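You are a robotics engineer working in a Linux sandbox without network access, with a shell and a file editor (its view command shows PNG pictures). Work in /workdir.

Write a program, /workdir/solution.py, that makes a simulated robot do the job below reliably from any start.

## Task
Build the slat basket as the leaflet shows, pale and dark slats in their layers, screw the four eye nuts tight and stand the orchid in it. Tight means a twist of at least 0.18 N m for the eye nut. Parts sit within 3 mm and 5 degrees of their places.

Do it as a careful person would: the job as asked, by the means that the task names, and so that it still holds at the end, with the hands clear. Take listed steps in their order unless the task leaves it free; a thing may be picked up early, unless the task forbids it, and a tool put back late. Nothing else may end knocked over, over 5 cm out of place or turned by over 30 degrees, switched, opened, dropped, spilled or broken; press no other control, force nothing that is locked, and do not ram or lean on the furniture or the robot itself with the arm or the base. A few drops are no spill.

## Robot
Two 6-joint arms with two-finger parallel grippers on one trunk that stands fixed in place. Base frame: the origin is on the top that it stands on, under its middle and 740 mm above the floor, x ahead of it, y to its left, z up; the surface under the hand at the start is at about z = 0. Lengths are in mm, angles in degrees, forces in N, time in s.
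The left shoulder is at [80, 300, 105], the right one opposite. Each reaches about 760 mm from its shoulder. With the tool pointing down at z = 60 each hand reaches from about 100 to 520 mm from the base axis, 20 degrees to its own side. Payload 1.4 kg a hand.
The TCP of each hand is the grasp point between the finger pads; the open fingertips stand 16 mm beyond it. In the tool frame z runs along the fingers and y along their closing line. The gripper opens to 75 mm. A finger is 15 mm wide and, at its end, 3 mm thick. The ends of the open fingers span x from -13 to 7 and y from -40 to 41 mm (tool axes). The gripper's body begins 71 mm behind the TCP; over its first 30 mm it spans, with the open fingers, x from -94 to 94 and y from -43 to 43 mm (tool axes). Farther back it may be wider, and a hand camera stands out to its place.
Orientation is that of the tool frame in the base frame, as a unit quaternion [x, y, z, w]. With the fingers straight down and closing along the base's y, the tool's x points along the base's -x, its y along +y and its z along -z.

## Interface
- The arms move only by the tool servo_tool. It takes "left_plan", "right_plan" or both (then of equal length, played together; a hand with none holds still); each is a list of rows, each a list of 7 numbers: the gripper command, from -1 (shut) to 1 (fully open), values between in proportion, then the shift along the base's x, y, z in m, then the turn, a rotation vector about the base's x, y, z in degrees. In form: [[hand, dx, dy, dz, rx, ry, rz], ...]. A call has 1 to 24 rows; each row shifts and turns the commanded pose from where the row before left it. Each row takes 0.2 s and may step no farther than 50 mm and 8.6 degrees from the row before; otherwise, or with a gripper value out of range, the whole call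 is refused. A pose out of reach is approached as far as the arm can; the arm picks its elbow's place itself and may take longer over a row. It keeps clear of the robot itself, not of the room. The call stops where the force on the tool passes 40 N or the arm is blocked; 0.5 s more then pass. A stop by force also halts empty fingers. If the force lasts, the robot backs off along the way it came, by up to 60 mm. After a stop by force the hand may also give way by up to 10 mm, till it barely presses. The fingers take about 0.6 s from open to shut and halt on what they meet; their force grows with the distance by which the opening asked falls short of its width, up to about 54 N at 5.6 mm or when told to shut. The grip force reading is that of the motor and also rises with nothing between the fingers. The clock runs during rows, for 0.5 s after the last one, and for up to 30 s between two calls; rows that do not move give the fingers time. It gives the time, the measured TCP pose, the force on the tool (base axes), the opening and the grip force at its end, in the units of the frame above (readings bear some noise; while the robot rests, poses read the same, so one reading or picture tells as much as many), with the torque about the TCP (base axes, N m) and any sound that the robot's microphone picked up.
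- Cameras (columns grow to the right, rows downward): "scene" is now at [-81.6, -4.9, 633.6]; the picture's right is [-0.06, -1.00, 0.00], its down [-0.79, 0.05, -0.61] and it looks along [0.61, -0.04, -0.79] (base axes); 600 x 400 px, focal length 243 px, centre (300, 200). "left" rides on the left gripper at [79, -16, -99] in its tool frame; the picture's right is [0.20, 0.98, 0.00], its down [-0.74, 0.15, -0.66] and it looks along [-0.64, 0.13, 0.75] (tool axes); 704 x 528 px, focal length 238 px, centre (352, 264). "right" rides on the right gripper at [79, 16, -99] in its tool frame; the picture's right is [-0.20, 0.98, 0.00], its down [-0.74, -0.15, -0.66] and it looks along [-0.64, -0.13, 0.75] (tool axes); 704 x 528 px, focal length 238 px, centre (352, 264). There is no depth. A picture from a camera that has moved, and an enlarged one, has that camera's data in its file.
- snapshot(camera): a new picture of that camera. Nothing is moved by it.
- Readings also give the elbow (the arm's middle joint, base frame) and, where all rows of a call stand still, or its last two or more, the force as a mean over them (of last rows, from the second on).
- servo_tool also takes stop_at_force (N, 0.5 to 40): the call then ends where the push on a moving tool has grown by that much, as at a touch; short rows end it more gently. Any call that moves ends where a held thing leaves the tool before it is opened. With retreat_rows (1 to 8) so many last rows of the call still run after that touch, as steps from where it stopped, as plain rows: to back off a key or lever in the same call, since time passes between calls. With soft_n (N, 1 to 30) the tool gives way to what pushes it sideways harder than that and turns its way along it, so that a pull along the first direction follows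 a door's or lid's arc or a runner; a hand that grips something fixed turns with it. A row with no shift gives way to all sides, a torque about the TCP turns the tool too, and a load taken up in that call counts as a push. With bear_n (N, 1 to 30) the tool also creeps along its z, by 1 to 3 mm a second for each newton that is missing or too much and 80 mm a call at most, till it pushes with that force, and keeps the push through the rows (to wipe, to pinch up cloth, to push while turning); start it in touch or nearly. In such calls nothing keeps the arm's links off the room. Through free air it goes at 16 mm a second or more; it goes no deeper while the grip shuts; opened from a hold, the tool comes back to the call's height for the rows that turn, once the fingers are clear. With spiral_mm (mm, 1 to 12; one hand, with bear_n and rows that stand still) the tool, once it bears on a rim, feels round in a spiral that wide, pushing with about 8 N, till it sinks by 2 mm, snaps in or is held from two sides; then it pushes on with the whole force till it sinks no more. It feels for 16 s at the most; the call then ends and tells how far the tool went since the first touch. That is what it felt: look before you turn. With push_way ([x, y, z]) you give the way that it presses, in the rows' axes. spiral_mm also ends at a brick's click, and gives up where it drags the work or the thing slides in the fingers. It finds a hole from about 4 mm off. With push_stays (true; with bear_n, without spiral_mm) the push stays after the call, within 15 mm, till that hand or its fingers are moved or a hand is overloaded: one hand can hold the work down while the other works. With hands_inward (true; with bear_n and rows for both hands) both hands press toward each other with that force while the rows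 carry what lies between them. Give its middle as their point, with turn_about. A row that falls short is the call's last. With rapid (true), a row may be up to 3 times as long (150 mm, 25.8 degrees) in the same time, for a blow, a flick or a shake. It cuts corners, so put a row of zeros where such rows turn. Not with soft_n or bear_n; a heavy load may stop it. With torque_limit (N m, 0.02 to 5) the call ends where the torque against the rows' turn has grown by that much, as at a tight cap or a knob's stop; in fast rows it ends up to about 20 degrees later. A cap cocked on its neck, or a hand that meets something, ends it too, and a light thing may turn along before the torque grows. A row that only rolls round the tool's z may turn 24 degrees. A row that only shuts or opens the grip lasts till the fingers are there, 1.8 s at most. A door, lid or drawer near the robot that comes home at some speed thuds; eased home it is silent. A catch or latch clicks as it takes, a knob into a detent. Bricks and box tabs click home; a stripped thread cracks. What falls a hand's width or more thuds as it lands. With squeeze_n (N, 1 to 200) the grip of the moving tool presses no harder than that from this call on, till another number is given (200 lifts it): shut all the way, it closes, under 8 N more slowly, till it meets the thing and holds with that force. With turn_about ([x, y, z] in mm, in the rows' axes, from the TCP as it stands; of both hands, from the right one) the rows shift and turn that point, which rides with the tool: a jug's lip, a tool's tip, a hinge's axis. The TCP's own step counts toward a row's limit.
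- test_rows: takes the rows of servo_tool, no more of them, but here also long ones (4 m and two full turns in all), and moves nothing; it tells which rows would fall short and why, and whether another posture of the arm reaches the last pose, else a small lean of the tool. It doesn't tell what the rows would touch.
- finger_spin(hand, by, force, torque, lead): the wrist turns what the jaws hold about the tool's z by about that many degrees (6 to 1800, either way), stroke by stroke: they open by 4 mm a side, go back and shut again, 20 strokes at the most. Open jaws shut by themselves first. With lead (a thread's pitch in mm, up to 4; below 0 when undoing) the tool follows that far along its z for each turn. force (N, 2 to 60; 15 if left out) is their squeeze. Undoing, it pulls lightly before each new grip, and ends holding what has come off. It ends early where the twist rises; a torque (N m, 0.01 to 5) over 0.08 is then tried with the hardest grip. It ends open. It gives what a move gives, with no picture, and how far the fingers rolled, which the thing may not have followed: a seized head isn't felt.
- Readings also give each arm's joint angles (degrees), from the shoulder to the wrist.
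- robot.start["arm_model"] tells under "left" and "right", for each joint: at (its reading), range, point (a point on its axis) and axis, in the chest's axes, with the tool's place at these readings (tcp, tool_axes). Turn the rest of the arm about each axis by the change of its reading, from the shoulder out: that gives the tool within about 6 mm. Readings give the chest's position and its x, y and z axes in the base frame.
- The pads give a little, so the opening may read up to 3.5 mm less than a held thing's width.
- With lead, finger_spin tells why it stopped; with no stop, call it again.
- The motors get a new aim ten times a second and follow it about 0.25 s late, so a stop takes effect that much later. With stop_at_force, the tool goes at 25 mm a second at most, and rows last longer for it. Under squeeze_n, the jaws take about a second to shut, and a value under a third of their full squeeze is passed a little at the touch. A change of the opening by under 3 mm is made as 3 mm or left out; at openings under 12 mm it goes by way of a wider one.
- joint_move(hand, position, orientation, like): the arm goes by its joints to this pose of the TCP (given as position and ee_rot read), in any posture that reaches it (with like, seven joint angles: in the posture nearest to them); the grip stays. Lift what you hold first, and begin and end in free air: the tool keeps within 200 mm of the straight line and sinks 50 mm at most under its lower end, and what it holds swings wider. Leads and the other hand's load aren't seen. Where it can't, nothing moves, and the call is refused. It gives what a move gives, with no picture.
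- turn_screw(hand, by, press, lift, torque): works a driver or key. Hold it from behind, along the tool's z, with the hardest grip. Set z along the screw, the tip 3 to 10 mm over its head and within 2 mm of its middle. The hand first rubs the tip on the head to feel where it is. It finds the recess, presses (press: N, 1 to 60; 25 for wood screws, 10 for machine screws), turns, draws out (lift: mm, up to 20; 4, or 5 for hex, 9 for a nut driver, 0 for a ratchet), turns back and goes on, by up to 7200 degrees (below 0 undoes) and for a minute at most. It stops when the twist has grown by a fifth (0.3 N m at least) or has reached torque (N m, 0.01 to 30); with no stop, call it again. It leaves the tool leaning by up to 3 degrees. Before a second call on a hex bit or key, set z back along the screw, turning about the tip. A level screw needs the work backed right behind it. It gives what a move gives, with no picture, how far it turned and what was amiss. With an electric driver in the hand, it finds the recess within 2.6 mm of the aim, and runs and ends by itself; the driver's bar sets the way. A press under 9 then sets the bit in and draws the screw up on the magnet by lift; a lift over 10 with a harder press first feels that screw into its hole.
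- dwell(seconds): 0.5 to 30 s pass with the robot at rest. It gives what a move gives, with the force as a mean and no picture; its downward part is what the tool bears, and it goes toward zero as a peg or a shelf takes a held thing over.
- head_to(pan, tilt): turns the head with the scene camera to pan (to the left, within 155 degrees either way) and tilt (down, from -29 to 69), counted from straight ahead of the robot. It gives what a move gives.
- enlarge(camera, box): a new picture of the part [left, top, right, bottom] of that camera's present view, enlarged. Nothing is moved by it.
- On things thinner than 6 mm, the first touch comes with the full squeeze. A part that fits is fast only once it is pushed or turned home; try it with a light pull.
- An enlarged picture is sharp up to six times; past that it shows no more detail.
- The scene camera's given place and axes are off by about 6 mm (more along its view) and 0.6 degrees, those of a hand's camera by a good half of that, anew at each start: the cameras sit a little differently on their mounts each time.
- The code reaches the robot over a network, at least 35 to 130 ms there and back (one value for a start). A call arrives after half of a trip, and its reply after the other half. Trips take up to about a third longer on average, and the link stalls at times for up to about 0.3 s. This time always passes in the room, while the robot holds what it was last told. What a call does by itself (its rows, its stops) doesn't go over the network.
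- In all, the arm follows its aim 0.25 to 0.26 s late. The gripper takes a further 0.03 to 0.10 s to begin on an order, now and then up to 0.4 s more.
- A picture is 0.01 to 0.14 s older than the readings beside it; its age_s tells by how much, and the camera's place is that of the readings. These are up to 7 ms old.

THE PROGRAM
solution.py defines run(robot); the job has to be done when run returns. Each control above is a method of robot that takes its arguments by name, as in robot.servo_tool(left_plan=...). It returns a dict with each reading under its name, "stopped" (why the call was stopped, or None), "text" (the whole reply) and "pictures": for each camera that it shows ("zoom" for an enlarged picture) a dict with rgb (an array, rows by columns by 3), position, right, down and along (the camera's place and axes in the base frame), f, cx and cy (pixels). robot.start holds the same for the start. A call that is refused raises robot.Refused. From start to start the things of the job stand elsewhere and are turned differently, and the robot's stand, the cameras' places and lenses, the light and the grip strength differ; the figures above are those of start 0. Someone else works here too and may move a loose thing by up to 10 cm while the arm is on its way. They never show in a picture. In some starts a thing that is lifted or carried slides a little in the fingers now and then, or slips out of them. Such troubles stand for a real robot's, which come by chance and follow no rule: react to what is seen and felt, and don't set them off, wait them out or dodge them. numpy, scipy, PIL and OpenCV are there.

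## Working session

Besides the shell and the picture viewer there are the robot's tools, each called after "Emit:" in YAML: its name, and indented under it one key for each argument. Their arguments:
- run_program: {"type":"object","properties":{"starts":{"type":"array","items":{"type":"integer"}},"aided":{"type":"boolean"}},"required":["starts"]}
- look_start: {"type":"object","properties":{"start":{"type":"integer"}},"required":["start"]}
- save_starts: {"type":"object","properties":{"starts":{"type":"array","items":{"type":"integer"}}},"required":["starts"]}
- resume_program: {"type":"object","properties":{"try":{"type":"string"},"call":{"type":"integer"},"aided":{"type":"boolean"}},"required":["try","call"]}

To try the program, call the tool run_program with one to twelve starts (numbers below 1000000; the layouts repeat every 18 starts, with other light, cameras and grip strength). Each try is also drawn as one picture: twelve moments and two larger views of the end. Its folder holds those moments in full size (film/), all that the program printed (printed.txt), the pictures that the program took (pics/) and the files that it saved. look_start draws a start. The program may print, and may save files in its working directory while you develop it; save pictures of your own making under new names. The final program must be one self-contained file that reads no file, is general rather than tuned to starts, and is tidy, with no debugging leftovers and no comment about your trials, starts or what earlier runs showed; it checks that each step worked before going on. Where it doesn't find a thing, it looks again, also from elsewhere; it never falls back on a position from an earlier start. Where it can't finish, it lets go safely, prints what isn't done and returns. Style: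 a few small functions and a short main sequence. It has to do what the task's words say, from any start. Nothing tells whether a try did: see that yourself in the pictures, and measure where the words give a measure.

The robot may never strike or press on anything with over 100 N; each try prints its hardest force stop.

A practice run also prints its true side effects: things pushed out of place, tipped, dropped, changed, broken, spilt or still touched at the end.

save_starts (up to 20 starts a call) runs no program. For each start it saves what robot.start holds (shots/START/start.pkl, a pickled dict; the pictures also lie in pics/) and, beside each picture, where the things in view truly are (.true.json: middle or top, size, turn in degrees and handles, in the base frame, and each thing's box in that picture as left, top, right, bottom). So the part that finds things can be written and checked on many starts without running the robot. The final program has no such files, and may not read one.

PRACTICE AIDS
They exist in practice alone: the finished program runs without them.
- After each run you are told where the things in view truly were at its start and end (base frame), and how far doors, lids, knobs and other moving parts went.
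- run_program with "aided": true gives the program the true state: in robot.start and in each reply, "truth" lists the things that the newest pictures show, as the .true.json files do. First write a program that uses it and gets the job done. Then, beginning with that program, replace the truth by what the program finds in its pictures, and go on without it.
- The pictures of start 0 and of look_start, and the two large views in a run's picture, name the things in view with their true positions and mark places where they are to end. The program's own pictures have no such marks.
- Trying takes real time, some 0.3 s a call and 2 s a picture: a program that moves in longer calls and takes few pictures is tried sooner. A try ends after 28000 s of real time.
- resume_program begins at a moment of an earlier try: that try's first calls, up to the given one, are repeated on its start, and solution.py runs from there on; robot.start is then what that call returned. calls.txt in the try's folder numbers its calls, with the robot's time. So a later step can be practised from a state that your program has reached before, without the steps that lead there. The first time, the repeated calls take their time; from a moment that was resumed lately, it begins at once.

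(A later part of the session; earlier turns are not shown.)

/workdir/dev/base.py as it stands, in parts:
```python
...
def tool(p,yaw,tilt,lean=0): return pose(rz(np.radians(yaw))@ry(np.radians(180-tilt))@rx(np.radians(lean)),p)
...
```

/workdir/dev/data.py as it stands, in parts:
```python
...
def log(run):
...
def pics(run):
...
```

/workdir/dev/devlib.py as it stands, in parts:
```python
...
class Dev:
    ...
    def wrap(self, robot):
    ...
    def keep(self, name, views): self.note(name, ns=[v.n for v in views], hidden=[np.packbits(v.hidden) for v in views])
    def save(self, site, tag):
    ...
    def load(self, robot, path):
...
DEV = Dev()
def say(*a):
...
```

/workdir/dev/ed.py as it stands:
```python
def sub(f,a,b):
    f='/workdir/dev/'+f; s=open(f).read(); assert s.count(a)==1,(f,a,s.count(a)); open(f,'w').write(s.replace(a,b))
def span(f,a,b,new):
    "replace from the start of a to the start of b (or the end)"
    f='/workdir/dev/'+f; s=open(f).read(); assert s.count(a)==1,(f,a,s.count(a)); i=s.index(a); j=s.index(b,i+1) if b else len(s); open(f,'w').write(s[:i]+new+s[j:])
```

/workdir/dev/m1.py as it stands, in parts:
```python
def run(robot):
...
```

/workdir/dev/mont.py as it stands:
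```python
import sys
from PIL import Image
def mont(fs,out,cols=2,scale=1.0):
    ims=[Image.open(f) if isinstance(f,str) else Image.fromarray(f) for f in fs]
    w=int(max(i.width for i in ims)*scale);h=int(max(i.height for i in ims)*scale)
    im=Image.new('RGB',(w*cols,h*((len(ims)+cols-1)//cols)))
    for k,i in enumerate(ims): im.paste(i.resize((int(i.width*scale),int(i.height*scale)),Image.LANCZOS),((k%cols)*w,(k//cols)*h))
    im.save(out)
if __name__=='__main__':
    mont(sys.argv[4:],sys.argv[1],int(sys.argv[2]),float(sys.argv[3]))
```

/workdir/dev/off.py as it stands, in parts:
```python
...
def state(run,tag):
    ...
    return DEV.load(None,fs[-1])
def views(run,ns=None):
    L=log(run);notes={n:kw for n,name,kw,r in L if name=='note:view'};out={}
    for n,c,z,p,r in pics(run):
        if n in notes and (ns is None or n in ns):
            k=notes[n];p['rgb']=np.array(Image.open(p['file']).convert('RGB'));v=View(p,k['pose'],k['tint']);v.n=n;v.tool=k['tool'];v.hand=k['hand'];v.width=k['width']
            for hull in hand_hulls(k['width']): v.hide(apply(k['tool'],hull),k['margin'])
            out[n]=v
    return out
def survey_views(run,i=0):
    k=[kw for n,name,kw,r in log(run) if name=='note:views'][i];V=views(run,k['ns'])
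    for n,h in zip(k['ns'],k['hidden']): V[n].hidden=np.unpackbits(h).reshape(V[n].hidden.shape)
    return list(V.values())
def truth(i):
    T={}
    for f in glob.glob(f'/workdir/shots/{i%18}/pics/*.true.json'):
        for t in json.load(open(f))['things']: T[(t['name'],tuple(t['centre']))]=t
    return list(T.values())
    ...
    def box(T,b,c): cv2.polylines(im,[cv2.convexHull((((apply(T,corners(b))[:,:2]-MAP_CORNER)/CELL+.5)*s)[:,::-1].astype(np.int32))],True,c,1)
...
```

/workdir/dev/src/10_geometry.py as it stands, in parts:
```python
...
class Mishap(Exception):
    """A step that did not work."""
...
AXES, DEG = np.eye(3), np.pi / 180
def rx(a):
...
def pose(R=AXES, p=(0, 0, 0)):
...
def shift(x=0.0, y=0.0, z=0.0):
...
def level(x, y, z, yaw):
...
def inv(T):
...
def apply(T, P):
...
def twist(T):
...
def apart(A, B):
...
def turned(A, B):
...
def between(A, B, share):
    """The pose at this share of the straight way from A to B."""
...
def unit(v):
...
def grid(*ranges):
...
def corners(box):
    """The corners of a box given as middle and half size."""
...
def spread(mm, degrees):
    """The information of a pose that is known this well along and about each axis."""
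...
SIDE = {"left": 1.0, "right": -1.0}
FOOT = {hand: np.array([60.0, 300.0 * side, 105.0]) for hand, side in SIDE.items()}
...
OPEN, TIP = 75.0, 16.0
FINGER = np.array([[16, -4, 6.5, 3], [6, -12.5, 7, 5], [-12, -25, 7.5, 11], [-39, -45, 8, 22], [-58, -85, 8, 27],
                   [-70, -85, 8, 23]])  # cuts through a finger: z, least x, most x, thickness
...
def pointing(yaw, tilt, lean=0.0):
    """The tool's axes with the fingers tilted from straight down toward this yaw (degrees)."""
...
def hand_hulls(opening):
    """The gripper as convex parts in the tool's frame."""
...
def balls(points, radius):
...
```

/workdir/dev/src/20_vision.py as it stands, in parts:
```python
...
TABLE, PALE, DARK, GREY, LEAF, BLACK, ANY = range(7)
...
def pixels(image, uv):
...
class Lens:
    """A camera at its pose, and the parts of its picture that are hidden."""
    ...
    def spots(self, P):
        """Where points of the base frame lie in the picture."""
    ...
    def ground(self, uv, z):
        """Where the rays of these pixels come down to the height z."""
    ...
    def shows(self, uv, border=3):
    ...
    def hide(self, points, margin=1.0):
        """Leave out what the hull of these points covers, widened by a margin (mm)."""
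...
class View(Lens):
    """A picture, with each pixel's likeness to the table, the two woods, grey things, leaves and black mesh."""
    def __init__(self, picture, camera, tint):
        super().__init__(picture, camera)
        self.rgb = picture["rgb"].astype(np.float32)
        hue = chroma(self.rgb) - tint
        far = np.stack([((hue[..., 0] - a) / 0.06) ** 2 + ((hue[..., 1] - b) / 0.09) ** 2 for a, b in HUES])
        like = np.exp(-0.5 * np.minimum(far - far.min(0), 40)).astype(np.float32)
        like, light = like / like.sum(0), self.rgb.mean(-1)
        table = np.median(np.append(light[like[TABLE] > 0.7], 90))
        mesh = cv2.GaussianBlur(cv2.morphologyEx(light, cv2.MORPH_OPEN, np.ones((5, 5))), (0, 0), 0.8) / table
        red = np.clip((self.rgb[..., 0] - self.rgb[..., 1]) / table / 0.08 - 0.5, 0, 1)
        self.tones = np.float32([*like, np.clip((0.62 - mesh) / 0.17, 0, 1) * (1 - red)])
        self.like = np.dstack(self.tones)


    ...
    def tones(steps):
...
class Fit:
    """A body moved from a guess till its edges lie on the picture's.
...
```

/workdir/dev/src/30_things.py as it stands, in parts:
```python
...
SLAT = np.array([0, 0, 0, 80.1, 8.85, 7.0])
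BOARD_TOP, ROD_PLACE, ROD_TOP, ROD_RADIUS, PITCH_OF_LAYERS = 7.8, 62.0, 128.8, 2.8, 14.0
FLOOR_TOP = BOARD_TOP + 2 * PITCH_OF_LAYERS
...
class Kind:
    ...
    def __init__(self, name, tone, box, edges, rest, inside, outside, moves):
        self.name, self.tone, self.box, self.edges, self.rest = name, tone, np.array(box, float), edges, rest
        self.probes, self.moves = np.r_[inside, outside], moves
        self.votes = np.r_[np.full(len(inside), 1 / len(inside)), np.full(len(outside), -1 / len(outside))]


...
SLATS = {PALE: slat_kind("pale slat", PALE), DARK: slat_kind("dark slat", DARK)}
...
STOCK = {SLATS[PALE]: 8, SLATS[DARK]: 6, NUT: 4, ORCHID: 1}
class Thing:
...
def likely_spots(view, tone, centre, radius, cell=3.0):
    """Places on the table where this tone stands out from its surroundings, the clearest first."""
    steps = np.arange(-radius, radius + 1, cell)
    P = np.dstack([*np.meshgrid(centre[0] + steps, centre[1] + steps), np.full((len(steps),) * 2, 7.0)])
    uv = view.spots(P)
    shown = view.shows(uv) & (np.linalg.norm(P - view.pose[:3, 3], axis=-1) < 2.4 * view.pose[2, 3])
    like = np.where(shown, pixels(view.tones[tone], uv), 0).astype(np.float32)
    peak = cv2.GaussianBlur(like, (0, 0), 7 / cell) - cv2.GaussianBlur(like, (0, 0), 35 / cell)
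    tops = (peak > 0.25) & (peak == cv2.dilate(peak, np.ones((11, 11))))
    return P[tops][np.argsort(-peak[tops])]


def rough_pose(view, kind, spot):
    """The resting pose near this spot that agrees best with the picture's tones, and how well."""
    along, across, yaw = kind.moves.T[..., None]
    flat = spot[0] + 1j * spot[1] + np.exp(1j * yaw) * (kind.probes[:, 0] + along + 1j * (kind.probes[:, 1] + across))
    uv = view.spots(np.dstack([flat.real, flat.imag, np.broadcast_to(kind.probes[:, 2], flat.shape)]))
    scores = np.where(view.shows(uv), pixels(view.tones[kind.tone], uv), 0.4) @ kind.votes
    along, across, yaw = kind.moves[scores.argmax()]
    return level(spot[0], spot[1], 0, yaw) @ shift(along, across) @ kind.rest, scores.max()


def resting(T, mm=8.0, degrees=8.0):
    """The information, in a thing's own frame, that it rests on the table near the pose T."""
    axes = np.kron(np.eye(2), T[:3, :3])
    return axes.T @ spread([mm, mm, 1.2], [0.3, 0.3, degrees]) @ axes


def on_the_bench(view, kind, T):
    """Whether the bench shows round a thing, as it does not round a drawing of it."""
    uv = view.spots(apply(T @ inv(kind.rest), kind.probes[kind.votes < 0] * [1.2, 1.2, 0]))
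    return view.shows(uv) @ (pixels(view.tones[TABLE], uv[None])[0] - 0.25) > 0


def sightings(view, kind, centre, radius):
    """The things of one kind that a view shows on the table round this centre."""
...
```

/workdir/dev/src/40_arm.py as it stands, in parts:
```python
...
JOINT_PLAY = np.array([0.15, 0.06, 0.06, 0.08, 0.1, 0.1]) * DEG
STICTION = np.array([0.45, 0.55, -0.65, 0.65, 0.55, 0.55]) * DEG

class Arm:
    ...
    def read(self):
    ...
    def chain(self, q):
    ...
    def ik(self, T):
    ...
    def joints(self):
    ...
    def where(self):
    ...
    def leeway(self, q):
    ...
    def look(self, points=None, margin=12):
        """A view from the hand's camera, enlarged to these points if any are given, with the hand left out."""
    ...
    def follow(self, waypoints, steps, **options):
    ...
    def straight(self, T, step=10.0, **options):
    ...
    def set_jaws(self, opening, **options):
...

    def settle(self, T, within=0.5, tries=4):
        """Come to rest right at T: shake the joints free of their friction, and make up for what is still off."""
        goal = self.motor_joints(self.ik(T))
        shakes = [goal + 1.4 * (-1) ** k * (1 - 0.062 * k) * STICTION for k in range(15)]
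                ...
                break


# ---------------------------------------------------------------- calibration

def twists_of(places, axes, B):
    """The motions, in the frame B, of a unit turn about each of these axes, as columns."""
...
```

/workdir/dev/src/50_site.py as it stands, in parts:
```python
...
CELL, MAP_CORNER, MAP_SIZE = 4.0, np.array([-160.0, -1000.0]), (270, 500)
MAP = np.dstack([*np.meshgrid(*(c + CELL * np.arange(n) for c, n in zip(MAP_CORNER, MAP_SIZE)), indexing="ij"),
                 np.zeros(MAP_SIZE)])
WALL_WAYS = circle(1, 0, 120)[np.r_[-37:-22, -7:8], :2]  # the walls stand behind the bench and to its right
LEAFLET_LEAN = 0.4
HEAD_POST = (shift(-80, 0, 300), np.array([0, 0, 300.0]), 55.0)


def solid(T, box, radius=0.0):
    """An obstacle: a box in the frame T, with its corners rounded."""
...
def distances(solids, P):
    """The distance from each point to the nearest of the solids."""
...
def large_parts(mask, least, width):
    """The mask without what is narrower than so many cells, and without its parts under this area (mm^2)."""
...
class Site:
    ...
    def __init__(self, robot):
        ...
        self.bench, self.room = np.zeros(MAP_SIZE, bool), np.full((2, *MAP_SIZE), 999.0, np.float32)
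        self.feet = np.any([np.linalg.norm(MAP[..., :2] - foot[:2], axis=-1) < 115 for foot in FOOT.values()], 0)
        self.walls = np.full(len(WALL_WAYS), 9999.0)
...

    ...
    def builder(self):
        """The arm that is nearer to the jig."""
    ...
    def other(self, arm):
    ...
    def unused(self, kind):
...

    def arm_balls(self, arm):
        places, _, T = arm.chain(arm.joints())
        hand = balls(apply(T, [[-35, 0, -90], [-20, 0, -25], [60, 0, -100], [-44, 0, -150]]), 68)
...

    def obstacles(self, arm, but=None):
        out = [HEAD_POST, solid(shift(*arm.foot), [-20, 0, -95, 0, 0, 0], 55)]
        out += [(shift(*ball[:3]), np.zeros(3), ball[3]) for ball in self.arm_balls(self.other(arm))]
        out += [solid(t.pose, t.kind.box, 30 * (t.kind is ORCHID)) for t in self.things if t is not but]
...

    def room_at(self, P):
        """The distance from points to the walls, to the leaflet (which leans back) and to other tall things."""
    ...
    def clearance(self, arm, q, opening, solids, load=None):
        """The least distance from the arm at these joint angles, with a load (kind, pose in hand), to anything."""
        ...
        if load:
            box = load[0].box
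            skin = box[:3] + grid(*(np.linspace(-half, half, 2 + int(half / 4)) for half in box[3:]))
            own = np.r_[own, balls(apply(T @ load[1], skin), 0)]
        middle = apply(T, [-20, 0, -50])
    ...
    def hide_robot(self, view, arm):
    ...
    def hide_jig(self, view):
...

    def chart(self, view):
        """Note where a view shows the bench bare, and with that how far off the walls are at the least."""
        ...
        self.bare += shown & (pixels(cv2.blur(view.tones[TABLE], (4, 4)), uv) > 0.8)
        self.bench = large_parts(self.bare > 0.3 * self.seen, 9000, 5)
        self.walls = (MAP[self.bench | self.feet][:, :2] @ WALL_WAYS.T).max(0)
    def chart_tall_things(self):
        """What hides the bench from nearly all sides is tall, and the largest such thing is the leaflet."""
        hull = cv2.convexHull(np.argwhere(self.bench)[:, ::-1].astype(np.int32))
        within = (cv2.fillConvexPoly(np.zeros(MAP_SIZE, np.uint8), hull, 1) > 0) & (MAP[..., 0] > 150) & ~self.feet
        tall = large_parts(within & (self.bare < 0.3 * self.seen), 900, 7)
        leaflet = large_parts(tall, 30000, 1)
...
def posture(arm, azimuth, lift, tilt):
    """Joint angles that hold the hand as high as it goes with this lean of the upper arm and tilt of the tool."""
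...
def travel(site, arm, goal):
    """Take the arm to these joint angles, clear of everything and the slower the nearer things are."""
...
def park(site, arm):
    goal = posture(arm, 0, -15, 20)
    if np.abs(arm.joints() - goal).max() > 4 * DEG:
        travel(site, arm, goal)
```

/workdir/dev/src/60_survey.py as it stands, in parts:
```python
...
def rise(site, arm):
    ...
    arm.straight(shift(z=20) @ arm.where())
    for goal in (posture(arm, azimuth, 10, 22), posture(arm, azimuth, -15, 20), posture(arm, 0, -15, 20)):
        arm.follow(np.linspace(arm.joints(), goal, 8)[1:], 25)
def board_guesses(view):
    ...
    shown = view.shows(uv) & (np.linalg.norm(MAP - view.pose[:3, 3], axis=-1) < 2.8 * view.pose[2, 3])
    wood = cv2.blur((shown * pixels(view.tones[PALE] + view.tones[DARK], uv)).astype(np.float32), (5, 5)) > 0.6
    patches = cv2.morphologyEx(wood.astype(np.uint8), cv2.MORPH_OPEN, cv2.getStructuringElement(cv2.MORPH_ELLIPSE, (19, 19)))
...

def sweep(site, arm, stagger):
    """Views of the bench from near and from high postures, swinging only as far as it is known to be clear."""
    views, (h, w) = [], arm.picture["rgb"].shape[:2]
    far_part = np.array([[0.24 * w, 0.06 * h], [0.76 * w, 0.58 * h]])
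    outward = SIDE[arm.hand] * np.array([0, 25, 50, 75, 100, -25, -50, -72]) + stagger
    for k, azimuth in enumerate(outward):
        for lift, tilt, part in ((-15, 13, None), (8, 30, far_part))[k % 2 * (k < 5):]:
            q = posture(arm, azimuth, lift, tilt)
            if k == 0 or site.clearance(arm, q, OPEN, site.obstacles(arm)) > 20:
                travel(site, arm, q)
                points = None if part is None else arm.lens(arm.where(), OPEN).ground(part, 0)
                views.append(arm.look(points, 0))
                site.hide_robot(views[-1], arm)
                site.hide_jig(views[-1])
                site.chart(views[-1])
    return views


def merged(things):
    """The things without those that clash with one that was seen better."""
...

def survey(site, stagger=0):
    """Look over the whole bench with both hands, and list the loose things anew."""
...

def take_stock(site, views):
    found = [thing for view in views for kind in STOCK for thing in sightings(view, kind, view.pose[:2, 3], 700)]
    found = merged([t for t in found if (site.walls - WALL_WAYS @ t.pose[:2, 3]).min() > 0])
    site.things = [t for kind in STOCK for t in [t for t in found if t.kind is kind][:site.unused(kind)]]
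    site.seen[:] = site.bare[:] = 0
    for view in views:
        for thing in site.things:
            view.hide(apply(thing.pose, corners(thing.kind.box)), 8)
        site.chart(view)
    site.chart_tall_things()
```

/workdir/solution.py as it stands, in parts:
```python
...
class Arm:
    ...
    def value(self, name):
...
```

```bash
dmesg 2>/dev/null | grep -i -E "oom|killed" | tail -4 | cut -c1-200; cd /workdir/dev; python3 - <<'E'
from ed import *
import re
f='src/20_vision.py'
sub(f,'''        self.tones = np.float32([*like, np.clip((0.62 - mesh) / 0.17, 0, 1) * (1 - red)])
        self.like = np.dstack(self.tones)
''','''        self.like = np.dstack([*like, np.clip((0.62 - mesh) / 0.17, 0, 1) * (1 - red)]).astype(np.float32)

    def tone(self, tone, uv):
        return pixels(self.like[..., tone], uv)
''')
f='src/30_things.py'
sub(f,'pixels(view.tones[tone], uv)','view.tone(tone, uv)')
sub(f,'pixels(view.tones[kind.tone], uv)','view.tone(kind.tone, uv)')
sub(f,'pixels(view.tones[TABLE], uv[None])[0]','view.tone(TABLE, uv)')
f='src/50_site.py'
span(f,'    def chart(self, view):','        self.bench = large','''    def chart(self, lens, bare):
        """Note where a picture shows the bench bare, and with that how far off the walls are at the least."""
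        uv = lens.spots(MAP)
        shown = lens.shows(uv) & (np.linalg.norm(MAP - lens.pose[:3, 3], axis=-1) < 2.8 * lens.pose[2, 3])
        self.seen += shown
        self.bare += shown & (pixels(bare, uv) > 0)
''')
f='src/60_survey.py'
sub(f,'pixels(view.tones[PALE] + view.tones[DARK], uv)','(view.tone(PALE, uv) + view.tone(DARK, uv))')
span(f,'def sweep(','def merged','''def sweep(site, arm, stagger):
    """Views of the bench from near and from high postures, swinging only as far as it is known to be clear."""
    h, w = arm.picture["rgb"].shape[:2]
    far_part = np.array([[0.24 * w, 0.06 * h], [0.76 * w, 0.58 * h]])
    outward = SIDE[arm.hand] * np.array([0, 25, 50, 75, 100, -25, -50, -72]) + stagger
    park(site, site.other(arm))
    for k, azimuth in enumerate(outward):
        for lift, tilt, part in ((-15, 13, None), (8, 30, far_part))[k % 2 * (k < 5):]:
            q = posture(arm, azimuth, lift, tilt)
            if k == 0 or site.clearance(arm, q, OPEN, site.obstacles(arm)) > 20:
                travel(site, arm, q)
                view = arm.look(None if part is None else arm.lens(arm.where(), OPEN).ground(part, 0), 0)
                site.hide_robot(view, arm)
                site.hide_jig(view)
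                yield view


''')
span(f,'def survey(',None,'''def take_stock(site, views):
    """List the loose things that these views show, and chart the bench."""
    found, charts = [], []
    for view in views:
        found += [thing for kind in STOCK if site.unused(kind) for thing in sightings(view, kind, view.pose[:2, 3], 700)]
        charts.append((view.lens(), np.uint8(cv2.blur(view.like[..., TABLE], (4, 4)) > 0.8)))
        site.chart(*charts[-1])
        DEV.keep("survey", [view])  #DBG
    found = merged([t for t in found if (site.walls - WALL_WAYS @ t.pose[:2, 3]).min() > 0])
    site.things = [t for kind in STOCK for t in [t for t in found if t.kind is kind][:site.unused(kind)]]
    site.seen[:] = site.bare[:] = 0
    for lens, bare in charts:
        for thing in site.things:
            lens.hide(apply(thing.pose, corners(thing.kind.box)), 8)
        site.chart(lens, bare)
    site.chart_tall_things()


def survey(site, stagger=0):
    """Look over the whole bench with both hands."""
    take_stock(site, (view for arm in site.arms for view in sweep(site, arm, stagger)))
''')
f='src/20_vision.py'
sub(f,'''    def tone(self, tone, uv):''','''    def lens(self):
        """The view without its picture, which takes much room."""
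        lens = Lens({"f": self.f, "cx": 0, "cy": 0, "rgb": self.rgb}, self.pose)
        lens.centre, lens.hidden = self.centre, self.hidden
        return lens

    def tone(self, tone, uv):''')
span('off.py','def survey_views','def truth','''def survey_views(run):
    K=[kw for n,name,kw,r in log(run) if name in ('note:views','note:survey')];H={n:h for k in K for n,h in zip(k['ns'],k['hidden'])}
    for v in each_view(run,H):
        v.hidden=np.unpackbits(H[v.n]).reshape(v.hidden.shape);yield v
''')
span('off.py','def views(','def survey_views','''def each_view(run,ns=None):
    L=log(run);notes={n:kw for n,name,kw,r in L if name=='note:view'}
    for n,c,z,p,r in pics(run):
        if n in notes and (ns is None or n in ns):
            k=notes[n];p['rgb']=np.array(Image.open(p['file']).convert('RGB'));v=View(p,k['pose'],k['tint']);v.n=n;v.tool=k['tool'];v.hand=k['hand'];v.width=k['width']
            for hull in hand_hulls(k['width']): v.hide(apply(k['tool'],hull),k['margin'])
            yield v
def views(run,ns=None): return {v.n:v for v in each_view(run,ns)}
''')
E
grep -n "tones" src/*.py | cut -c1-150; python3 - <<'E'
import sys; sys.path.insert(0,'/workdir/dev')
from off import *
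import cProfile,pstats
s=state('013_start1','survey')
cProfile.run("take_stock(s,survey_views('013_start1'))",'/tmp/p');pstats.Stats('/tmp/p').sort_stats('cumtime').print_stats(16)
print([sum(t.kind is k for t in s.things) for k in STOCK])
E
```

```text
src/20_vision.py:153:    """The visible rims of boxes and grey posts at X, with the tones inside and outside of them."""
src/20_vision.py:172:    """How well each rim's two tones meet at these offsets along its normal, from 0 to 1."""
src/20_vision.py:173:    def tones(steps):
src/20_vision.py:176:    within, beyond, rows = tones((-1.2, -2.4)), tones((1.2, 2.4)), np.arange(len(uv))
src/30_things.py:102:    """The resting pose near this spot that agrees best with the picture's tones, and how well."""
Sun Dec 27 06:31:42 2026    /tmp/p

         2601170 function calls (2598409 primitive calls) in 20.616 seconds

   Ordered by: cumulative time
   List reduced from 648 to 16 due to restriction <16>

   ncalls  tottime  percall  cumtime  percall filename:lineno(function)
     12/1    0.000    0.000   20.616   20.616 {built-in method builtins.exec}
        1    0.001    0.001   20.616   20.616 <string>:1(<module>)
        1    0.012    0.012   20.616   20.616 <string>:1142(take_stock)
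      112    0.031    0.000   17.118    0.153 <string>:567(sightings)
     1337    1.564    0.001   10.243    0.008 <string>:545(rough_pose)
     1638    0.013    0.000    5.287    0.003 <string>:246(spots)
      235    0.225    0.001    3.501    0.015 <string>:406(__init__)
    11031    3.274    0.000    3.274    0.000 <string>:243(project)
      112    0.256    0.002    3.108    0.028 <string>:533(likely_spots)
     3518    1.413    0.000    2.647    0.001 <string>:258(shows)
     7278    0.050    0.000    2.552    0.000 <string>:230(pixels)
     7278    2.315    0.000    2.315    0.000 {remap}
     1582    0.008    0.000    2.255    0.001 <string>:295(tone)
    32578    2.147    0.000    2.155    0.000 <string>:54(apply)
       29    0.004    0.000    1.835    0.063 /workdir/dev/off.py:20(survey_views)
       29    0.003    0.000    1.826    0.063 /workdir/dev/off.py:12(each_view)


[8, 6, 4, 1]
```

```bash
cd /workdir/dev; cat > /tmp/a.py <<'E'
import sys; sys.path.insert(0,'/workdir/dev')
from off import *
def rd(r,h): return pose(Rot.from_quat(r[h+'_ee_rot']).as_matrix(),r[h+'_position'])
for run in ('012_start0','012_start7','013_start1','013_start3'):
    L=log(run);aim={h:rd(L[0][3],h) for h in SIDE};D={h:[] for h in SIDE}
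    for n,name,kw,r in L:
        if name!='servo_tool': continue
        for h in SIDE:
            if h+'_plan' in kw:
                qs=[ik(h,aim[h])]
                for row in kw[h+'_plan']:
                    aim[h]=pose(Rot.from_rotvec(np.array(row[4:])*DEG).as_matrix()@aim[h][:3,:3],aim[h][:3,3]+1000*np.array(row[1:4]));qs.append(ik(h,aim[h]))
                if len(qs)>5 and len(qs)<25: D[h].append(np.r_[(qs[-1]-qs[-4])/DEG,(ik(h,rd(r,h))-qs[-1])/DEG,rd(r,h)[:3,3]-aim[h][:3,3]])
    for h in SIDE:
        A=np.array(D[h]);out=[]
        for j in range(6):
            up=A[A[:,j]>1,6+j];dn=A[A[:,j]<-1,6+j];out.append(f'{np.mean(up):+.2f}±{np.std(up):.2f}/{np.mean(dn):+.2f}±{np.std(dn):.2f}')
        print(run,h,len(A),' '.join(out),A[:,12:].mean(0),A[:,12:].std(0))
E
python3 /tmp/a.py 2>/dev/null; cat e3.py e4.py | head -40
```

```text
012_start0 left 29 -0.01±0.39/+0.30±0.54 -0.32±0.45/+0.08±0.33 +0.06±0.34/+0.78±0.80 -0.40±0.39/-0.06±0.23 -0.20±0.39/+0.42±0.38 -0.33±0.35/+0.41±0.42 [ 0.34  0.11 -1.42] [1.84 1.44 1.51]
012_start0 right 29 -0.18±0.26/+0.21±0.25 -0.52±0.38/+0.19±0.27 -0.12±0.34/+0.71±0.61 -0.53±0.19/+0.53±0.14 -0.41±0.15/+0.40±0.21 -0.31±0.12/+0.15±0.42 [-0.13 -0.06 -0.16] [1.7  1.56 1.32]
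012_start7 left 29 -0.14±0.13/+0.18±0.15 -0.15±0.15/+0.26±0.17 -0.30±0.18/+0.16±0.25 -0.18±0.13/+0.42±0.13 -0.17±0.21/+0.30±0.17 -0.11±0.17/+0.23±0.24 [ 0.24  0.19 -0.07] [0.86 0.92 0.57]
012_start7 right 21 -0.20±0.15/+0.11±0.14 -0.12±0.17/-0.11±0.28 -0.02±0.18/+0.36±0.31 -0.18±0.36/+0.06±0.20 -0.28±0.12/+0.26±0.16 -0.29±0.25/+0.15±0.20 [ 0.18 -0.2  -0.28] [1.19 0.7  1.03]
013_start1 left 29 -0.12±0.10/+0.18±0.21 -0.15±0.20/+0.29±0.11 -0.27±0.17/+0.11±0.25 -0.07±0.19/+0.39±0.24 -0.36±0.10/+0.27±0.12 -0.17±0.15/+0.08±0.25 [ 0.13 -0.03 -0.07] [0.86 0.97 0.9 ]
013_start1 right 30 -0.18±0.13/+0.12±0.12 -0.30±0.22/+0.07±0.21 -0.20±0.19/+0.36±0.30 -0.17±0.13/+0.34±0.17 -0.34±0.13/+0.16±0.15 -0.17±0.13/+0.17±0.13 [0.05 0.2  0.08] [0.75 0.89 0.68]
013_start3 left 29 -0.03±0.14/+0.01±0.17 -0.26±0.20/+0.24±0.11 -0.28±0.11/+0.31±0.24 -0.28±0.26/+0.23±0.22 -0.13±0.13/+0.24±0.13 -0.11±0.18/+0.14±0.26 [ 0.05  0.18 -0.08] [0.7  0.95 0.99]
013_start3 right 30 -0.20±0.13/+0.21±0.20 -0.22±0.17/+0.10±0.13 -0.08±0.10/+0.32±0.27 -0.37±0.17/+0.16±0.15 -0.25±0.04/+0.36±0.12 -0.25±0.11/+0.34±0.14 [ 0.28  0.01 -0.15] [0.93 0.77 0.69]
def run(robot):
    robot=Rec(robot);R,L=A(robot,'right'),A(robot,'left')
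    R.go(tool([200,-500,200],-30,20))
    # gripper seen by the scene camera
    for T,g in ((tool([250,-60,330],90,80,-30),0),(tool([250,-60,330],80,70,0),0),(tool([230,-100,300],60,60,20),-1)):
        if margin('right',T)<1: print('skip');continue
        R.go(T,g);R.zoom((T@[-20,0,-40,1])[:3],2.5,'scene');R.zoom(T[:3,3],6,'scene')
    R.go(tool([330,-400,200],0,20),1)
    for T in (tool([440,-420,90],0,10),tool([440,-400,70],40,10),tool([450,-440,70],-50,20)):
        R.go(T);R.zoom([475,-350,10],5);R.zoom([435,-462,10],5);R.zoom([612,-359,70],3)
    R.go(tool([298,-364,70],-5,20),-0.1);R.zoom([298,-364,7],2)
    R.go(tool([298,-364,35],-5,20));R.zoom([298,-364,7],2)
    R.go(tool([298,-364,0],-5,20),step=4,stop_at_force=6);print(R.true()[:3,3],R.last['right_contact_force'])
    T=R.true();T[2,3]+=2;R.go(T);print(R.true()[:3,3]);R.zoom([298,-364,7],2)
    R.grip(-1);R.go(tool([298,-364,170],-5,20));R.zoom(R.true()[:3,3]+[0,0,-20],2)
    for T in (tool([374.5,-164.6,155],0,20),tool([374.5,-40.6,155],0,20),tool([312.5,-102.6,155],90,20),tool([436.5,-102.6,155],90,20)):
        print(margin('right',T))
        if margin('right',T)<1: continue
        R.go(T);R.zoom(R.true()[:3,3]+[0,0,-30],2)
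def run(robot):
    robot=Rec(robot);R=A(robot,'right');h='right';rng=np.random.default_rng(0)
    R.go(tool([200,-500,200],-30,20));T0=tool([370,-160,200],0,20);R.go(T0);q0=ik(h,T0)
    for row in ([0,0,4e-5,0,0,0],[0,0,1.4e-4,0,0,0],[0,0,0,0,0,.04],[0,0,0,0,0,.014]):
        a=read(R.last,h)
        R.send([[1]+row]*24*8)
        b=read(R.last,h);print(np.array(row)*192*[1e3,1e3,1e3,1,1,1],b[:3,3]-a[:3,3],Rot.from_matrix(b[:3,:3]@a[:3,:3].T).as_rotvec(degrees=True),R.last['time'])
        R.send([[1]+[-x*192/6 for x in row]]*6)
    print(R.last['text'])
    print(robot.test_rows(right_plan=[[1,.01,0,0,0,0,0],[1,.3,0,0,0,0,0]])['text'])
```

```bash
cd /workdir/dev; python3 - <<'E'
from ed import *
f='src/40_arm.py'
sub(f,'STICTION = np.array([0.45, 0.55, -0.65, 0.65, 0.55, 0.55]) * DEG','RUN_UP = np.array([1.2, 0, 0, 0, 1.5, 1.5]) * DEG')
span(f,'    def settle(self','\n\n# ---------------------------------------------------------------- calibration','''    def arrive(self, T, within=0.4, tries=4):
        """Come down to T with each joint turning the same way every time, and make up for what friction holds back."""
        for _ in range(tries):
            self.follow([self.ik(shift(z=10) @ T) + RUN_UP, self.ik(shift(z=3) @ T), self.ik(T)], [8, 4, 2])
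            off, self.aim = twist(inv(T) @ self.where()), self.read()
            say("  arrive", T[:3, :3] @ off[:3], off[3:] / DEG)  #DBG
            if np.linalg.norm(off * [1, 1, 1, 30, 60, 60]) < within:
                break
''')
f='src/50_site.py'
sub(f,'''        within = (cv2.fillConvexPoly(np.zeros(MAP_SIZE, np.uint8), hull, 1) > 0) & (MAP[..., 0] > 150) & ~self.feet
        tall = large_parts(within & (self.bare < 0.3 * self.seen), 900, 7)''','''        self.bench = (cv2.fillConvexPoly(np.zeros(MAP_SIZE, np.uint8), hull, 1) > 0) & ~self.feet
        tall = large_parts(self.bench & (MAP[..., 0] > 150) & (self.bare < 0.3 * self.seen), 900, 7)''')
sub(f,"np.linalg.norm(MAP[..., :2] - foot[:2], axis=-1) < 115 for foot","(np.abs(MAP - foot)[..., :2] < [85, 130]).all(-1) for foot")
sub(f,'''    def arm_balls(self, arm):
        places, _, T = arm.chain(arm.joints())''','''    def arm_balls(self, arm, q=None):
        places, _, T = arm.chain(arm.joints() if q is None else q)''')
sub(f,'''    def obstacles(self, arm, but=None):
        out = [HEAD_POST, solid(shift(*arm.foot), [-20, 0, -95, 0, 0, 0], 55)]
        out += [(shift(*ball[:3]), np.zeros(3), ball[3]) for ball in self.arm_balls(self.other(arm))]''','''    def obstacles(self, arm, but=None, parked=False):
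        """All that an arm has to keep clear of, with the other arm as it stands or as it will be parked."""
        other, out = self.other(arm), [HEAD_POST, solid(shift(*arm.foot), [-20, 0, -95, 0, 0, 0], 55)]
        out += [(shift(*b[:3]), np.zeros(3), b[3]) for b in self.arm_balls(other, PARKED if parked else None)]''')
sub(f,'''    goal = posture(arm, 0, -15, 20)
    if np.abs(arm.joints() - goal).max() > 4 * DEG:
        travel(site, arm, goal)''','''    if np.abs(arm.joints() - PARKED).max() > 4 * DEG:
        travel(site, arm, PARKED)''')
sub(f,"LEAFLET_LEAN = 0.4\n","LEAFLET_LEAN = 0.4\nPARKED = np.array([0, -15, 94, 81, 90, 0]) * DEG\n")
sub(f,'''            box = load[0].box
            skin = box[:3] + grid(*(np.linspace(-half, half, 2 + int(half / 4)) for half in box[3:]))
            own = np.r_[own, balls(apply(T @ load[1], skin), 0)]''','''            own = np.r_[own, balls(apply(T @ load[1], load[0].skin), 0)]''')
sub(f,"def room_at(self, P):","""def on_bench(self, P):
        return pixels(np.uint8(self.bench), (P[:, :2] - MAP_CORNER)[None, :, ::-1] / CELL).all()

    def room_at(self, P):""")
sub('src/60_survey.py',"posture(arm, azimuth, -15, 20), posture(arm, 0, -15, 20)):","posture(arm, azimuth, -15, 20), PARKED):")
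f='src/30_things.py'
sub(f,'''        self.probes, self.moves = np.r_[inside, outside], moves
''','''        self.probes, self.moves = np.r_[inside, outside], moves
        self.skin = self.box[:3] + grid(*(np.linspace(-half, half, 2 + int(half / 4)) for half in self.box[3:]))
''')
E
cat > src/70_handling.py <<'E'


# ---------------------------------------------------------------- grips and where to use them

FLIP = level(0, 0, 0, np.pi)


class Grip:
    """A way to hold a thing: the tool's pose in the thing's frame, the jaws' openings and what speaks against it.

    With a lean, the tool comes rolled a little about the thing, which squares up as the jaws shut."""

    def __init__(self, tool, opening, width, cost, lean=0.0):
        self.tool, self.opening, self.width, self.cost = tool, opening, width, cost
        self.coming = shift(z=abs(lean) * DEG * opening / 2) @ pose(rx(lean * DEG)) @ tool


def pinching(point, yaw, tilt):
    """The tool's pose with the fingertips' lowest edge at this point."""
    R = pointing(yaw, tilt)
    return pose(R, point - R @ [FINGER[0, 2 if tilt > 0 else 1], 0, TIP])


def slat_grips():
    for along, tilt, lean, (height, opening, cost) in itertools.product(
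            (0, -20, 20, -40, 40, -58, 58, -72, 76), (0, 8, 14, 20, 26, 32, 40), (0, -7, 7, -14, 14),
            ((-3.5, 36, 0), (-3.5, 28, 0.7), (2.5, 28, 3.5))):
        cost += (along / 40) ** 2 + abs(tilt - 20) / 15 + abs(lean) / 4
        yield Grip(pinching((along, 0, height), 0, tilt), opening, 17.2, cost, lean)


GRIPS = {kind: sorted(grips, key=lambda grip: grip.cost)
         for kind, grips in ((SLATS[PALE], slat_grips()), (SLATS[DARK], slat_grips()))}


def strain(slack, ample, least):
    """A cost that grows as a margin shrinks from ample to the least that will do."""
    return np.inf if slack < least else 3 * max((ample - slack) / (ample - least), 0) ** 2


class Spot:
    """Where a thing lies or is to go. The hand comes in from rise above; the thing may be let go drop above it."""

    def __init__(self, T, thing=None, rise=40.0, slant=0.6, drop=0, cost=0.0):
        self.pose, self.thing, self.rise, self.slant, self.drop, self.cost = T, thing, rise, slant, drop, cost
        self.known, self.solids = {}, {}

    def ways(self, site, arm, grip):
        for turn in (pose(), FLIP):
            T = self.pose @ turn @ (grip.coming if self.thing else grip.tool)
            top = shift(*self.rise * unit(AXES[2] - self.slant * T[:3, 2])) @ T
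            cost = self.cost + strain(min(arm.leeway(arm.ik(T)), arm.leeway(arm.ik(top))), 14, 2)
            for drop in range(0, self.drop + 1, 5) if cost < np.inf else ():
                if arm not in self.solids:
                    self.solids[arm] = site.obstacles(arm, self.thing, parked=True)
                gap = site.clearance(arm, arm.ik(shift(z=drop) @ T), grip.opening, self.solids[arm])
                yield cost + drop / 10 + strain(gap, 8, 1.5), turn, top, shift(z=drop) @ T

    def way(self, site, arm, grip):
        """The best way in with this grip: its cost, the thing's turn, and the tool's poses at its top and its end."""
        if (arm, grip) not in self.known:
            self.known[arm, grip] = min(self.ways(site, arm, grip), key=lambda way: way[0], default=(np.inf,))
        return self.known[arm, grip]


class Move:
    def __init__(self, arm, grip, source, target, cost):
        self.arm, self.grip, self.source, self.target, self.cost = arm, grip, source, target, cost


def best_move(site, kind, sources, targets, limit):
    """The cheapest way under this limit to take a thing from one of the sources to one of the targets, if any."""
    best = None
    for grip, arm, source, target in itertools.product(GRIPS[kind], site.arms, sources, targets):
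        cost = grip.cost
        if cost >= limit:
            break
        for spot in (source, target) if len(sources) < len(targets) else (target, source):
            if cost + spot.cost < limit and np.linalg.norm(spot.pose[:2, 3] - arm.foot[:2]) < 720:
                cost += spot.way(site, arm, grip)[0]
            else:
                cost = np.inf
        if cost < limit:
            best, limit = Move(arm, grip, source, target, cost), cost - 0.3
    return best


def free_spots(site, kind, rest, but, yaws):
    """Clear places on the bench for a thing in this pose of rest, those first that the builder reaches best."""
    arm, solids, spots = site.builder, site.obstacles(site.builder, but, parked=True), []
    for azimuth, radius, yaw in grid(range(-90, 91, 8), range(220, 441, 30), yaws):
        T = level(*arm.foot[:2], 0, azimuth * DEG) @ level(radius, 0, 0, yaw * DEG) @ rest
        skin = apply(T, kind.skin[::3])
        gap = min(distances(solids, skin).min(), site.room_at(skin).min() - 40)
        if gap > 14 and skin[:, 0].min() > 70 and site.on_bench(skin):
            spots.append(Spot(T, cost=abs(radius - 320) / 100 + abs(yaw) / 60 + strain(gap, 35, 14) / 2))
    return sorted(spots, key=lambda spot: spot.cost)


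def plan(site, kind, targets):
    """The next move that brings a thing of this kind to a target, or else to a spot from where that can be done."""
    things = sorted((t for t in site.things if t.kind is kind), key=lambda t: apart(t.pose, shift(*site.builder.foot)))
    sources = [Spot(t.pose, t, cost=k / 10 + 1.5 * t.failures) for k, t in enumerate(things)]
    ideal = best_move(site, kind, [Anywhere()], targets, 14)
    if not sources or not ideal:
        raise Mishap(f"no {kind.name} was found" if ideal else f"the {kind.name}'s place is out of reach")
    direct = best_move(site, kind, sources, targets, ideal.cost + 2.5)
    if direct:
        return direct
    spots = free_spots(site, kind, kind.rest, None, (0, -30, 30, -60, 60))
    for _ in range(12):
        relay = best_move(site, kind, sources, spots, 14)
        if not relay:
            break
        onward = Spot(relay.target.pose, Thing(kind, relay.target.pose))
        if best_move(site, kind, [onward], targets, ideal.cost + 2.2):
            return relay
        spots = [spot for spot in spots if spot is not relay.target]
    move = best_move(site, kind, sources, targets, 16) or relay
    if not move:
        raise Mishap(f"no {kind.name} can be gripped")
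    return move


class Anywhere(Spot):
    def __init__(self):
        super().__init__(shift(300))

    def way(self, site, arm, grip):
        return (0.0,)


# ---------------------------------------------------------------- picking up and putting down

def refresh(site, view, centre):
    """Bring the list of loose things up to date from a close view of the bench round this centre."""
    found = [thing for kind in STOCK if site.unused(kind) for thing in sightings(view, kind, centre, 170)]
    for old in site.things:
        uv = view.spots(apply(old.pose @ inv(old.kind.rest), old.kind.probes[old.kind.votes > 0]))
        same = [t for t in found if t.kind is old.kind and apart(t.pose, old.pose) < 22]
        for thing in same:
            thing.failures, thing.score = old.failures, max(thing.score, old.score)
        if not same and np.mean(view.shows(uv) * (view.tone(TABLE, uv) > 0.6)) < 0.6:
            found.append(old)
    found = merged(found)
    site.things = [t for kind in STOCK for t in [t for t in found if t.kind is kind][:site.unused(kind)]]


def confirm(site, move):
    """Look at the thing from just above. Tells whether the move still holds, and sets it to what was seen."""
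    arm, old = move.arm, move.source.thing
    park(site, site.other(arm))
    if arm.opening < OPEN:
        arm.set_jaws(OPEN)
    travel(site, arm, arm.ik(move.source.way(site, arm, move.grip)[2]))
    view = arm.look()
    site.hide_jig(view)
    refresh(site, view, old.pose[:2, 3])
    for thing in site.things:
        if thing is not old and thing.kind is old.kind and apart(thing.pose, old.pose) < 22:
            fit = Fit(view, thing.pose, thing.kind.edges, resting(thing.pose, height=3.0), (6, 4, 3, 2))
            move.source = Spot(fit.pose, thing)
            way = move.source.way(site, arm, move.grip)
            say(" confirm", round(fit.share, 2), fit.pose[:3, 3] - old.pose[:3, 3], fit.pose[2, 3], way[0])  #DBG
            return way[0] < np.inf and apart(way[2], arm.where()) < 25 and turned(way[2], arm.where()) < 25 * DEG
    old.failures += 1
    return False


def measure_held(arm, prior):
    """Find how the held thing sits in the hand."""
    kind, seat = arm.held
    T = arm.where()
    fit = Fit(arm.look(apply(T @ seat, corners(kind.box)), 25), T @ seat, kind.edges, prior, (16, 12, 8, 5, 3))
    say(" held", round(fit.share, 2), fit.count, twist(inv(T @ seat) @ fit.pose) / [1, 1, 1, DEG, DEG, DEG])  #DBG
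    if fit.share > 0.4:
        arm.held = kind, inv(T) @ fit.pose


def pick_up(site, move):
    arm, grip, thing = move.arm, move.grip, move.source.thing
    _, turn, top, T = move.source.way(site, arm, grip)
    arm.set_jaws(grip.opening)
    arm.arrive(between(top, T, 0.55), within=1.2, tries=2)
    arm.straight(T, 4.0)
    off = arm.where()[:3, 3] - T[:3, 3]
    width = arm.set_jaws(0.0) if np.linalg.norm(off) < 4 else 0.0
    say(" pick", arm.hand, off, width)  #DBG
    if abs(width - grip.width) > 2.5:
        thing.failures += 1
        arm.set_jaws(grip.opening)
        arm.straight(top, 6.0)
        raise Mishap(f"the {thing.kind.name} was not gripped")
    site.things.remove(thing)
    arm.held = thing.kind, inv(grip.tool)
    arm.follow([arm.ik(shift(z=8) @ T), arm.ik(top)], [3, 7])
    measure_held(arm, spread([4, 0.5, 2.5], [1, 2, 1]))


def put_down(site, move):
    arm, (kind, seat) = move.arm, move.arm.held
    _, turn, top, _ = move.target.way(site, arm, move.grip)
    T = move.target.pose @ turn @ inv(seat)
    travel(site, arm, arm.ik(top))
    arm.arrive(between(top, T, 0.6), within=1.5, tries=2)
    arm.straight(T, 3.0)
    arm.held = None
    arm.set_jaws(move.grip.opening)
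    site.things.append(Thing(kind, move.target.pose))
    arm.straight(top, 7.0)


def fetch(site, kind, targets):
    """Get a thing of this kind into a hand, in a grip that suits one of the targets; gives that move."""
    for _ in range(12):
        move = plan(site, kind, targets)
        say("move", kind.name, move.arm.hand, move.cost, move.source.pose[:2, 3], move.target.pose[:3, 3], twist(move.grip.tool)[[0, 2]], 180 - turned(pose(), move.grip.tool) / DEG)  #DBG
        if confirm(site, move):
            pick_up(site, move)
            if move.target in targets:
                return move
            put_down(site, move)
    raise Mishap(f"no {kind.name} could be fetched")
E
python3 - <<'E'
from ed import *
f='src/30_things.py'
sub(f,'def resting(T, mm=8.0, degrees=8.0):','def resting(T, height=1.2):')
sub(f,'spread([mm, mm, 1.2], [0.3, 0.3, degrees])','spread([8, 8, height], [0.3, 0.3, 8])')
E
cat > src/80_basket.py <<'E'


# ---------------------------------------------------------------- the slats

LAYERS = (PALE, PALE, DARK, DARK, PALE, PALE, DARK)


def slat_places():
    """The slats' kinds and poses in the jig's frame, from the bottom up."""
    for layer, tone in enumerate(LAYERS):
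        for side in (1, -1):
            yield SLATS[tone], level(0, 0, FLOOR_TOP + PITCH_OF_LAYERS * (layer - 0.5), -layer % 2 * np.pi / 2) @ shift(y=-side * ROD_PLACE)


def slat_spot(site, place):
    return Spot(site.jig @ place, rise=ROD_TOP + SLAT[5] + 14 - place[2, 3], slant=0, drop=30)
E
cat > /tmp/a.py <<'E'
import sys; sys.path.insert(0,'/workdir/dev')
from off import *
from multiprocessing import Pool
def job(run):
    s=state(run,'survey');out=[run]
    V=survey_views(run);s.seen,s.bare=np.zeros((2,*MAP_SIZE));s.feet=np.any([(np.abs(MAP - foot)[..., :2] < [85, 130]).all(-1) for foot in FOOT.values()], 0);take_stock(s,V)
    DEV.n=0;os.makedirs('/workdir/dev/st',exist_ok=True);os.chdir('/workdir/dev/st');DEV.save(s,run.split('_')[1])
    for kind,place in slat_places():
        tg=[slat_spot(s,place)];t=time.time();o=''
        for k in range(4):
            try: m=plan(s,kind,tg)
            except Mishap as e: o+=str(e);break
            w=m.target.way(s,m.arm,m.grip)
            o+=f" {m.arm.hand[0]} c{m.cost:.1f} a{m.grip.tool[0,3]:.0f} t{180-turned(pose(),m.grip.tool)/DEG:.0f} o{m.grip.opening} l{turned(m.grip.tool,m.grip.coming)/DEG:.0f}"
            s.things.remove(m.source.thing)
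            if m.target in tg: o+=f" d{(w[3]@inv(m.grip.tool))[2,3]-place[2,3]:.0f}";break
            s.things.append(Thing(kind,m.target.pose));o+=f" ->{m.target.pose[:2,3].round()}"
        s.built.append((kind,place));out.append(f'  {place[:3,3].round()} {time.time()-t:.1f}s'+o)
    return '\n'.join(out)
for o in Pool(2).imap(job,('012_start0','012_start7')): print(o)
E
OMP_NUM_THREADS=1 python3 /tmp/a.py
```

```text
saved start7 0
saved start0 0
012_start0
  [  0. -62.  29.] 0.1s r c1.0 a1 t20 o36 l0 d0
  [ 0. 62. 29.] 0.9s l c2.4 a-1 t26 o36 l0 d0
  [62. -0. 43.] 0.6s l c2.8 a-45 t40 o36 l0 d5
  [-62.   0.  43.] 0.1s l c0.9 a-1 t26 o36 l0 d5
  [  0. -62.  57.] 0.0s r c0.0 a1 t20 o36 l0 d0
  [ 0. 62. 57.] 0.0s r c0.1 a1 t20 o36 l0 d0
  [62. -0. 71.] 0.1s r c1.1 a-3 t32 o36 l0 d0
  [-62.   0.  71.] 0.0s r c0.0 a1 t20 o36 l0 d0
  [  0. -62.  85.] 1.8s l c0.1 a1 t20 o36 l0 ->[165. -10.] r c0.0 a1 t20 o36 l0 d0
  [ 0. 62. 85.] 0.2s l c0.9 a-3 t32 o36 l0 d0
  [62. -0. 99.] 0.5s l c2.4 a-45 t40 o36 l0 d0
  [-62.   0.  99.] 0.1s l c0.8 a-1 t26 o36 l0 d0
  [  0. -62. 113.] 0.0s r c0.0 a1 t20 o36 l0 d0
  [  0.  62. 113.] 0.0s r c0.1 a1 t20 o36 l0 d0
012_start7
  [  0. -62.  29.] 0.1s l c0.6 a1 t20 o36 l0 d0
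  [ 0. 62. 29.] 0.1s l c0.6 a1 t20 o36 l0 d0
  [62. -0. 43.] 0.6s l c3.1 a17 t32 o36 l0 d5
  [-62.   0.  43.] 0.2s l c1.2 a1 t20 o36 l0 d5
  [  0. -62.  57.] 0.0s l c0.0 a1 t20 o36 l0 d0
  [ 0. 62. 57.] 0.0s l c0.0 a1 t20 o36 l0 d0
  [62. -0. 71.] 0.4s l c2.5 a17 t32 o36 l0 d0
  [-62.   0.  71.] 0.1s l c0.7 a1 t20 o36 l0 d0
  [  0. -62.  85.] 0.0s l c0.0 a1 t20 o36 l0 d0
  [ 0. 62. 85.] 0.0s l c0.0 a1 t20 o36 l0 d0
  [62. -0. 99.] 0.4s l c2.5 a17 t32 o36 l0 d0
  [-62.   0.  99.] 1.2s l c2.4 a1 t20 o36 l7 d0
  [  0. -62. 113.] 0.0s l c0.0 a1 t20 o36 l0 d0
  [  0.  62. 113.] 0.0s l c0.0 a1 t20 o36 l0 d0
```

```bash
cd /workdir/dev; cat > go.py <<'E'
"""go.py STATE CALL < body : dev build that resumes from a saved state"""
import sys,glob,textwrap,mk,os
st=glob.glob(sys.argv[1]);assert len(st)==1,st;st=os.path.abspath(st[0]);n=int(sys.argv[2]) if len(sys.argv)>2 else int(st.split('_')[-1][:-4])
s=mk.source()+open(mk.here+'/devlib.py').read()+f'''
def run(robot):
    robot = DEV.wrap(robot); DEV.n = {n}; site = DEV.load(robot, {st!r}); L, R = site.arms
    try:
{textwrap.indent(sys.stdin.read(),8*' ')}
    except Exception:
        say(traceback.format_exc()); print(traceback.format_exc()[-400:])
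'''
compile(s,'solution.py','exec');open('/workdir/solution.py','w').write(s);print('resume at',n)
E
python3 go.py st/state_start0_0.pkl 140 <<'E'
for kind, place in list(slat_places())[:3]:
    move = fetch(site, kind, [slat_spot(site, place)]); arm = move.arm
    _, turn, top, end = move.target.way(site, arm, move.grip)
    def tool(jig, z, side=0): return jig @ shift(z=z - place[2, 3]) @ place @ turn @ inv(arm.held[1]) @ shift(y=side)
    over = ROD_TOP + 7 + 3
    travel(site, arm, arm.ik(tool(site.jig, over + 10, 28 * SIDE[arm.hand])))
    arm.arrive(tool(site.jig, over, 28 * SIDE[arm.hand]))
    def sight():
        v = arm.look(); v.hide(apply(arm.where() @ arm.held[1], corners(SLAT)), 2)
        fit = Fit(v, site.jig, site.jig_edges, spread(4, 1.5), (6, 4, 3, 2))
        say('jig', fit.share, fit.count, twist(inv(site.jig) @ fit.pose) / [1, 1, 1, DEG, DEG, DEG]); return fit.pose
    jig = sight()
    for h in (-62, 62): arm.look(apply(jig @ shift(z=ROD_TOP - place[2, 3]) @ place, [[h, 0, 0], [h, 0, -20]]), 20)
    for k in range(2):
        arm.arrive(tool(jig, over)); jig = sight()
        say('miss', twist(inv(tool(jig, over) @ arm.held[1]) @ arm.where() @ arm.held[1]) / [1, 1, 1, DEG, DEG, DEG])
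    DEV.save(site, 'over')
    for z in (over - 6, over - 12, over - 20):
        T = tool(jig, z); arm.straight(T, 1.5); say('down', z, arm.where()[:3, 3] - T[:3, 3], arm.value('contact_force'), arm.value('ft_torque'))
    arm.look()
    T = tool(jig, (end @ inv(move.grip.tool))[2, 3] + 1); arm.straight(T, 5); say('end', arm.where()[:3, 3] - T[:3, 3], arm.value('contact_force'))
    arm.held = None; arm.set_jaws(move.grip.opening); arm.look(); arm.straight(top, 8); site.built.append((kind, place)); arm.look()
E
```

```text
resume at 140
```

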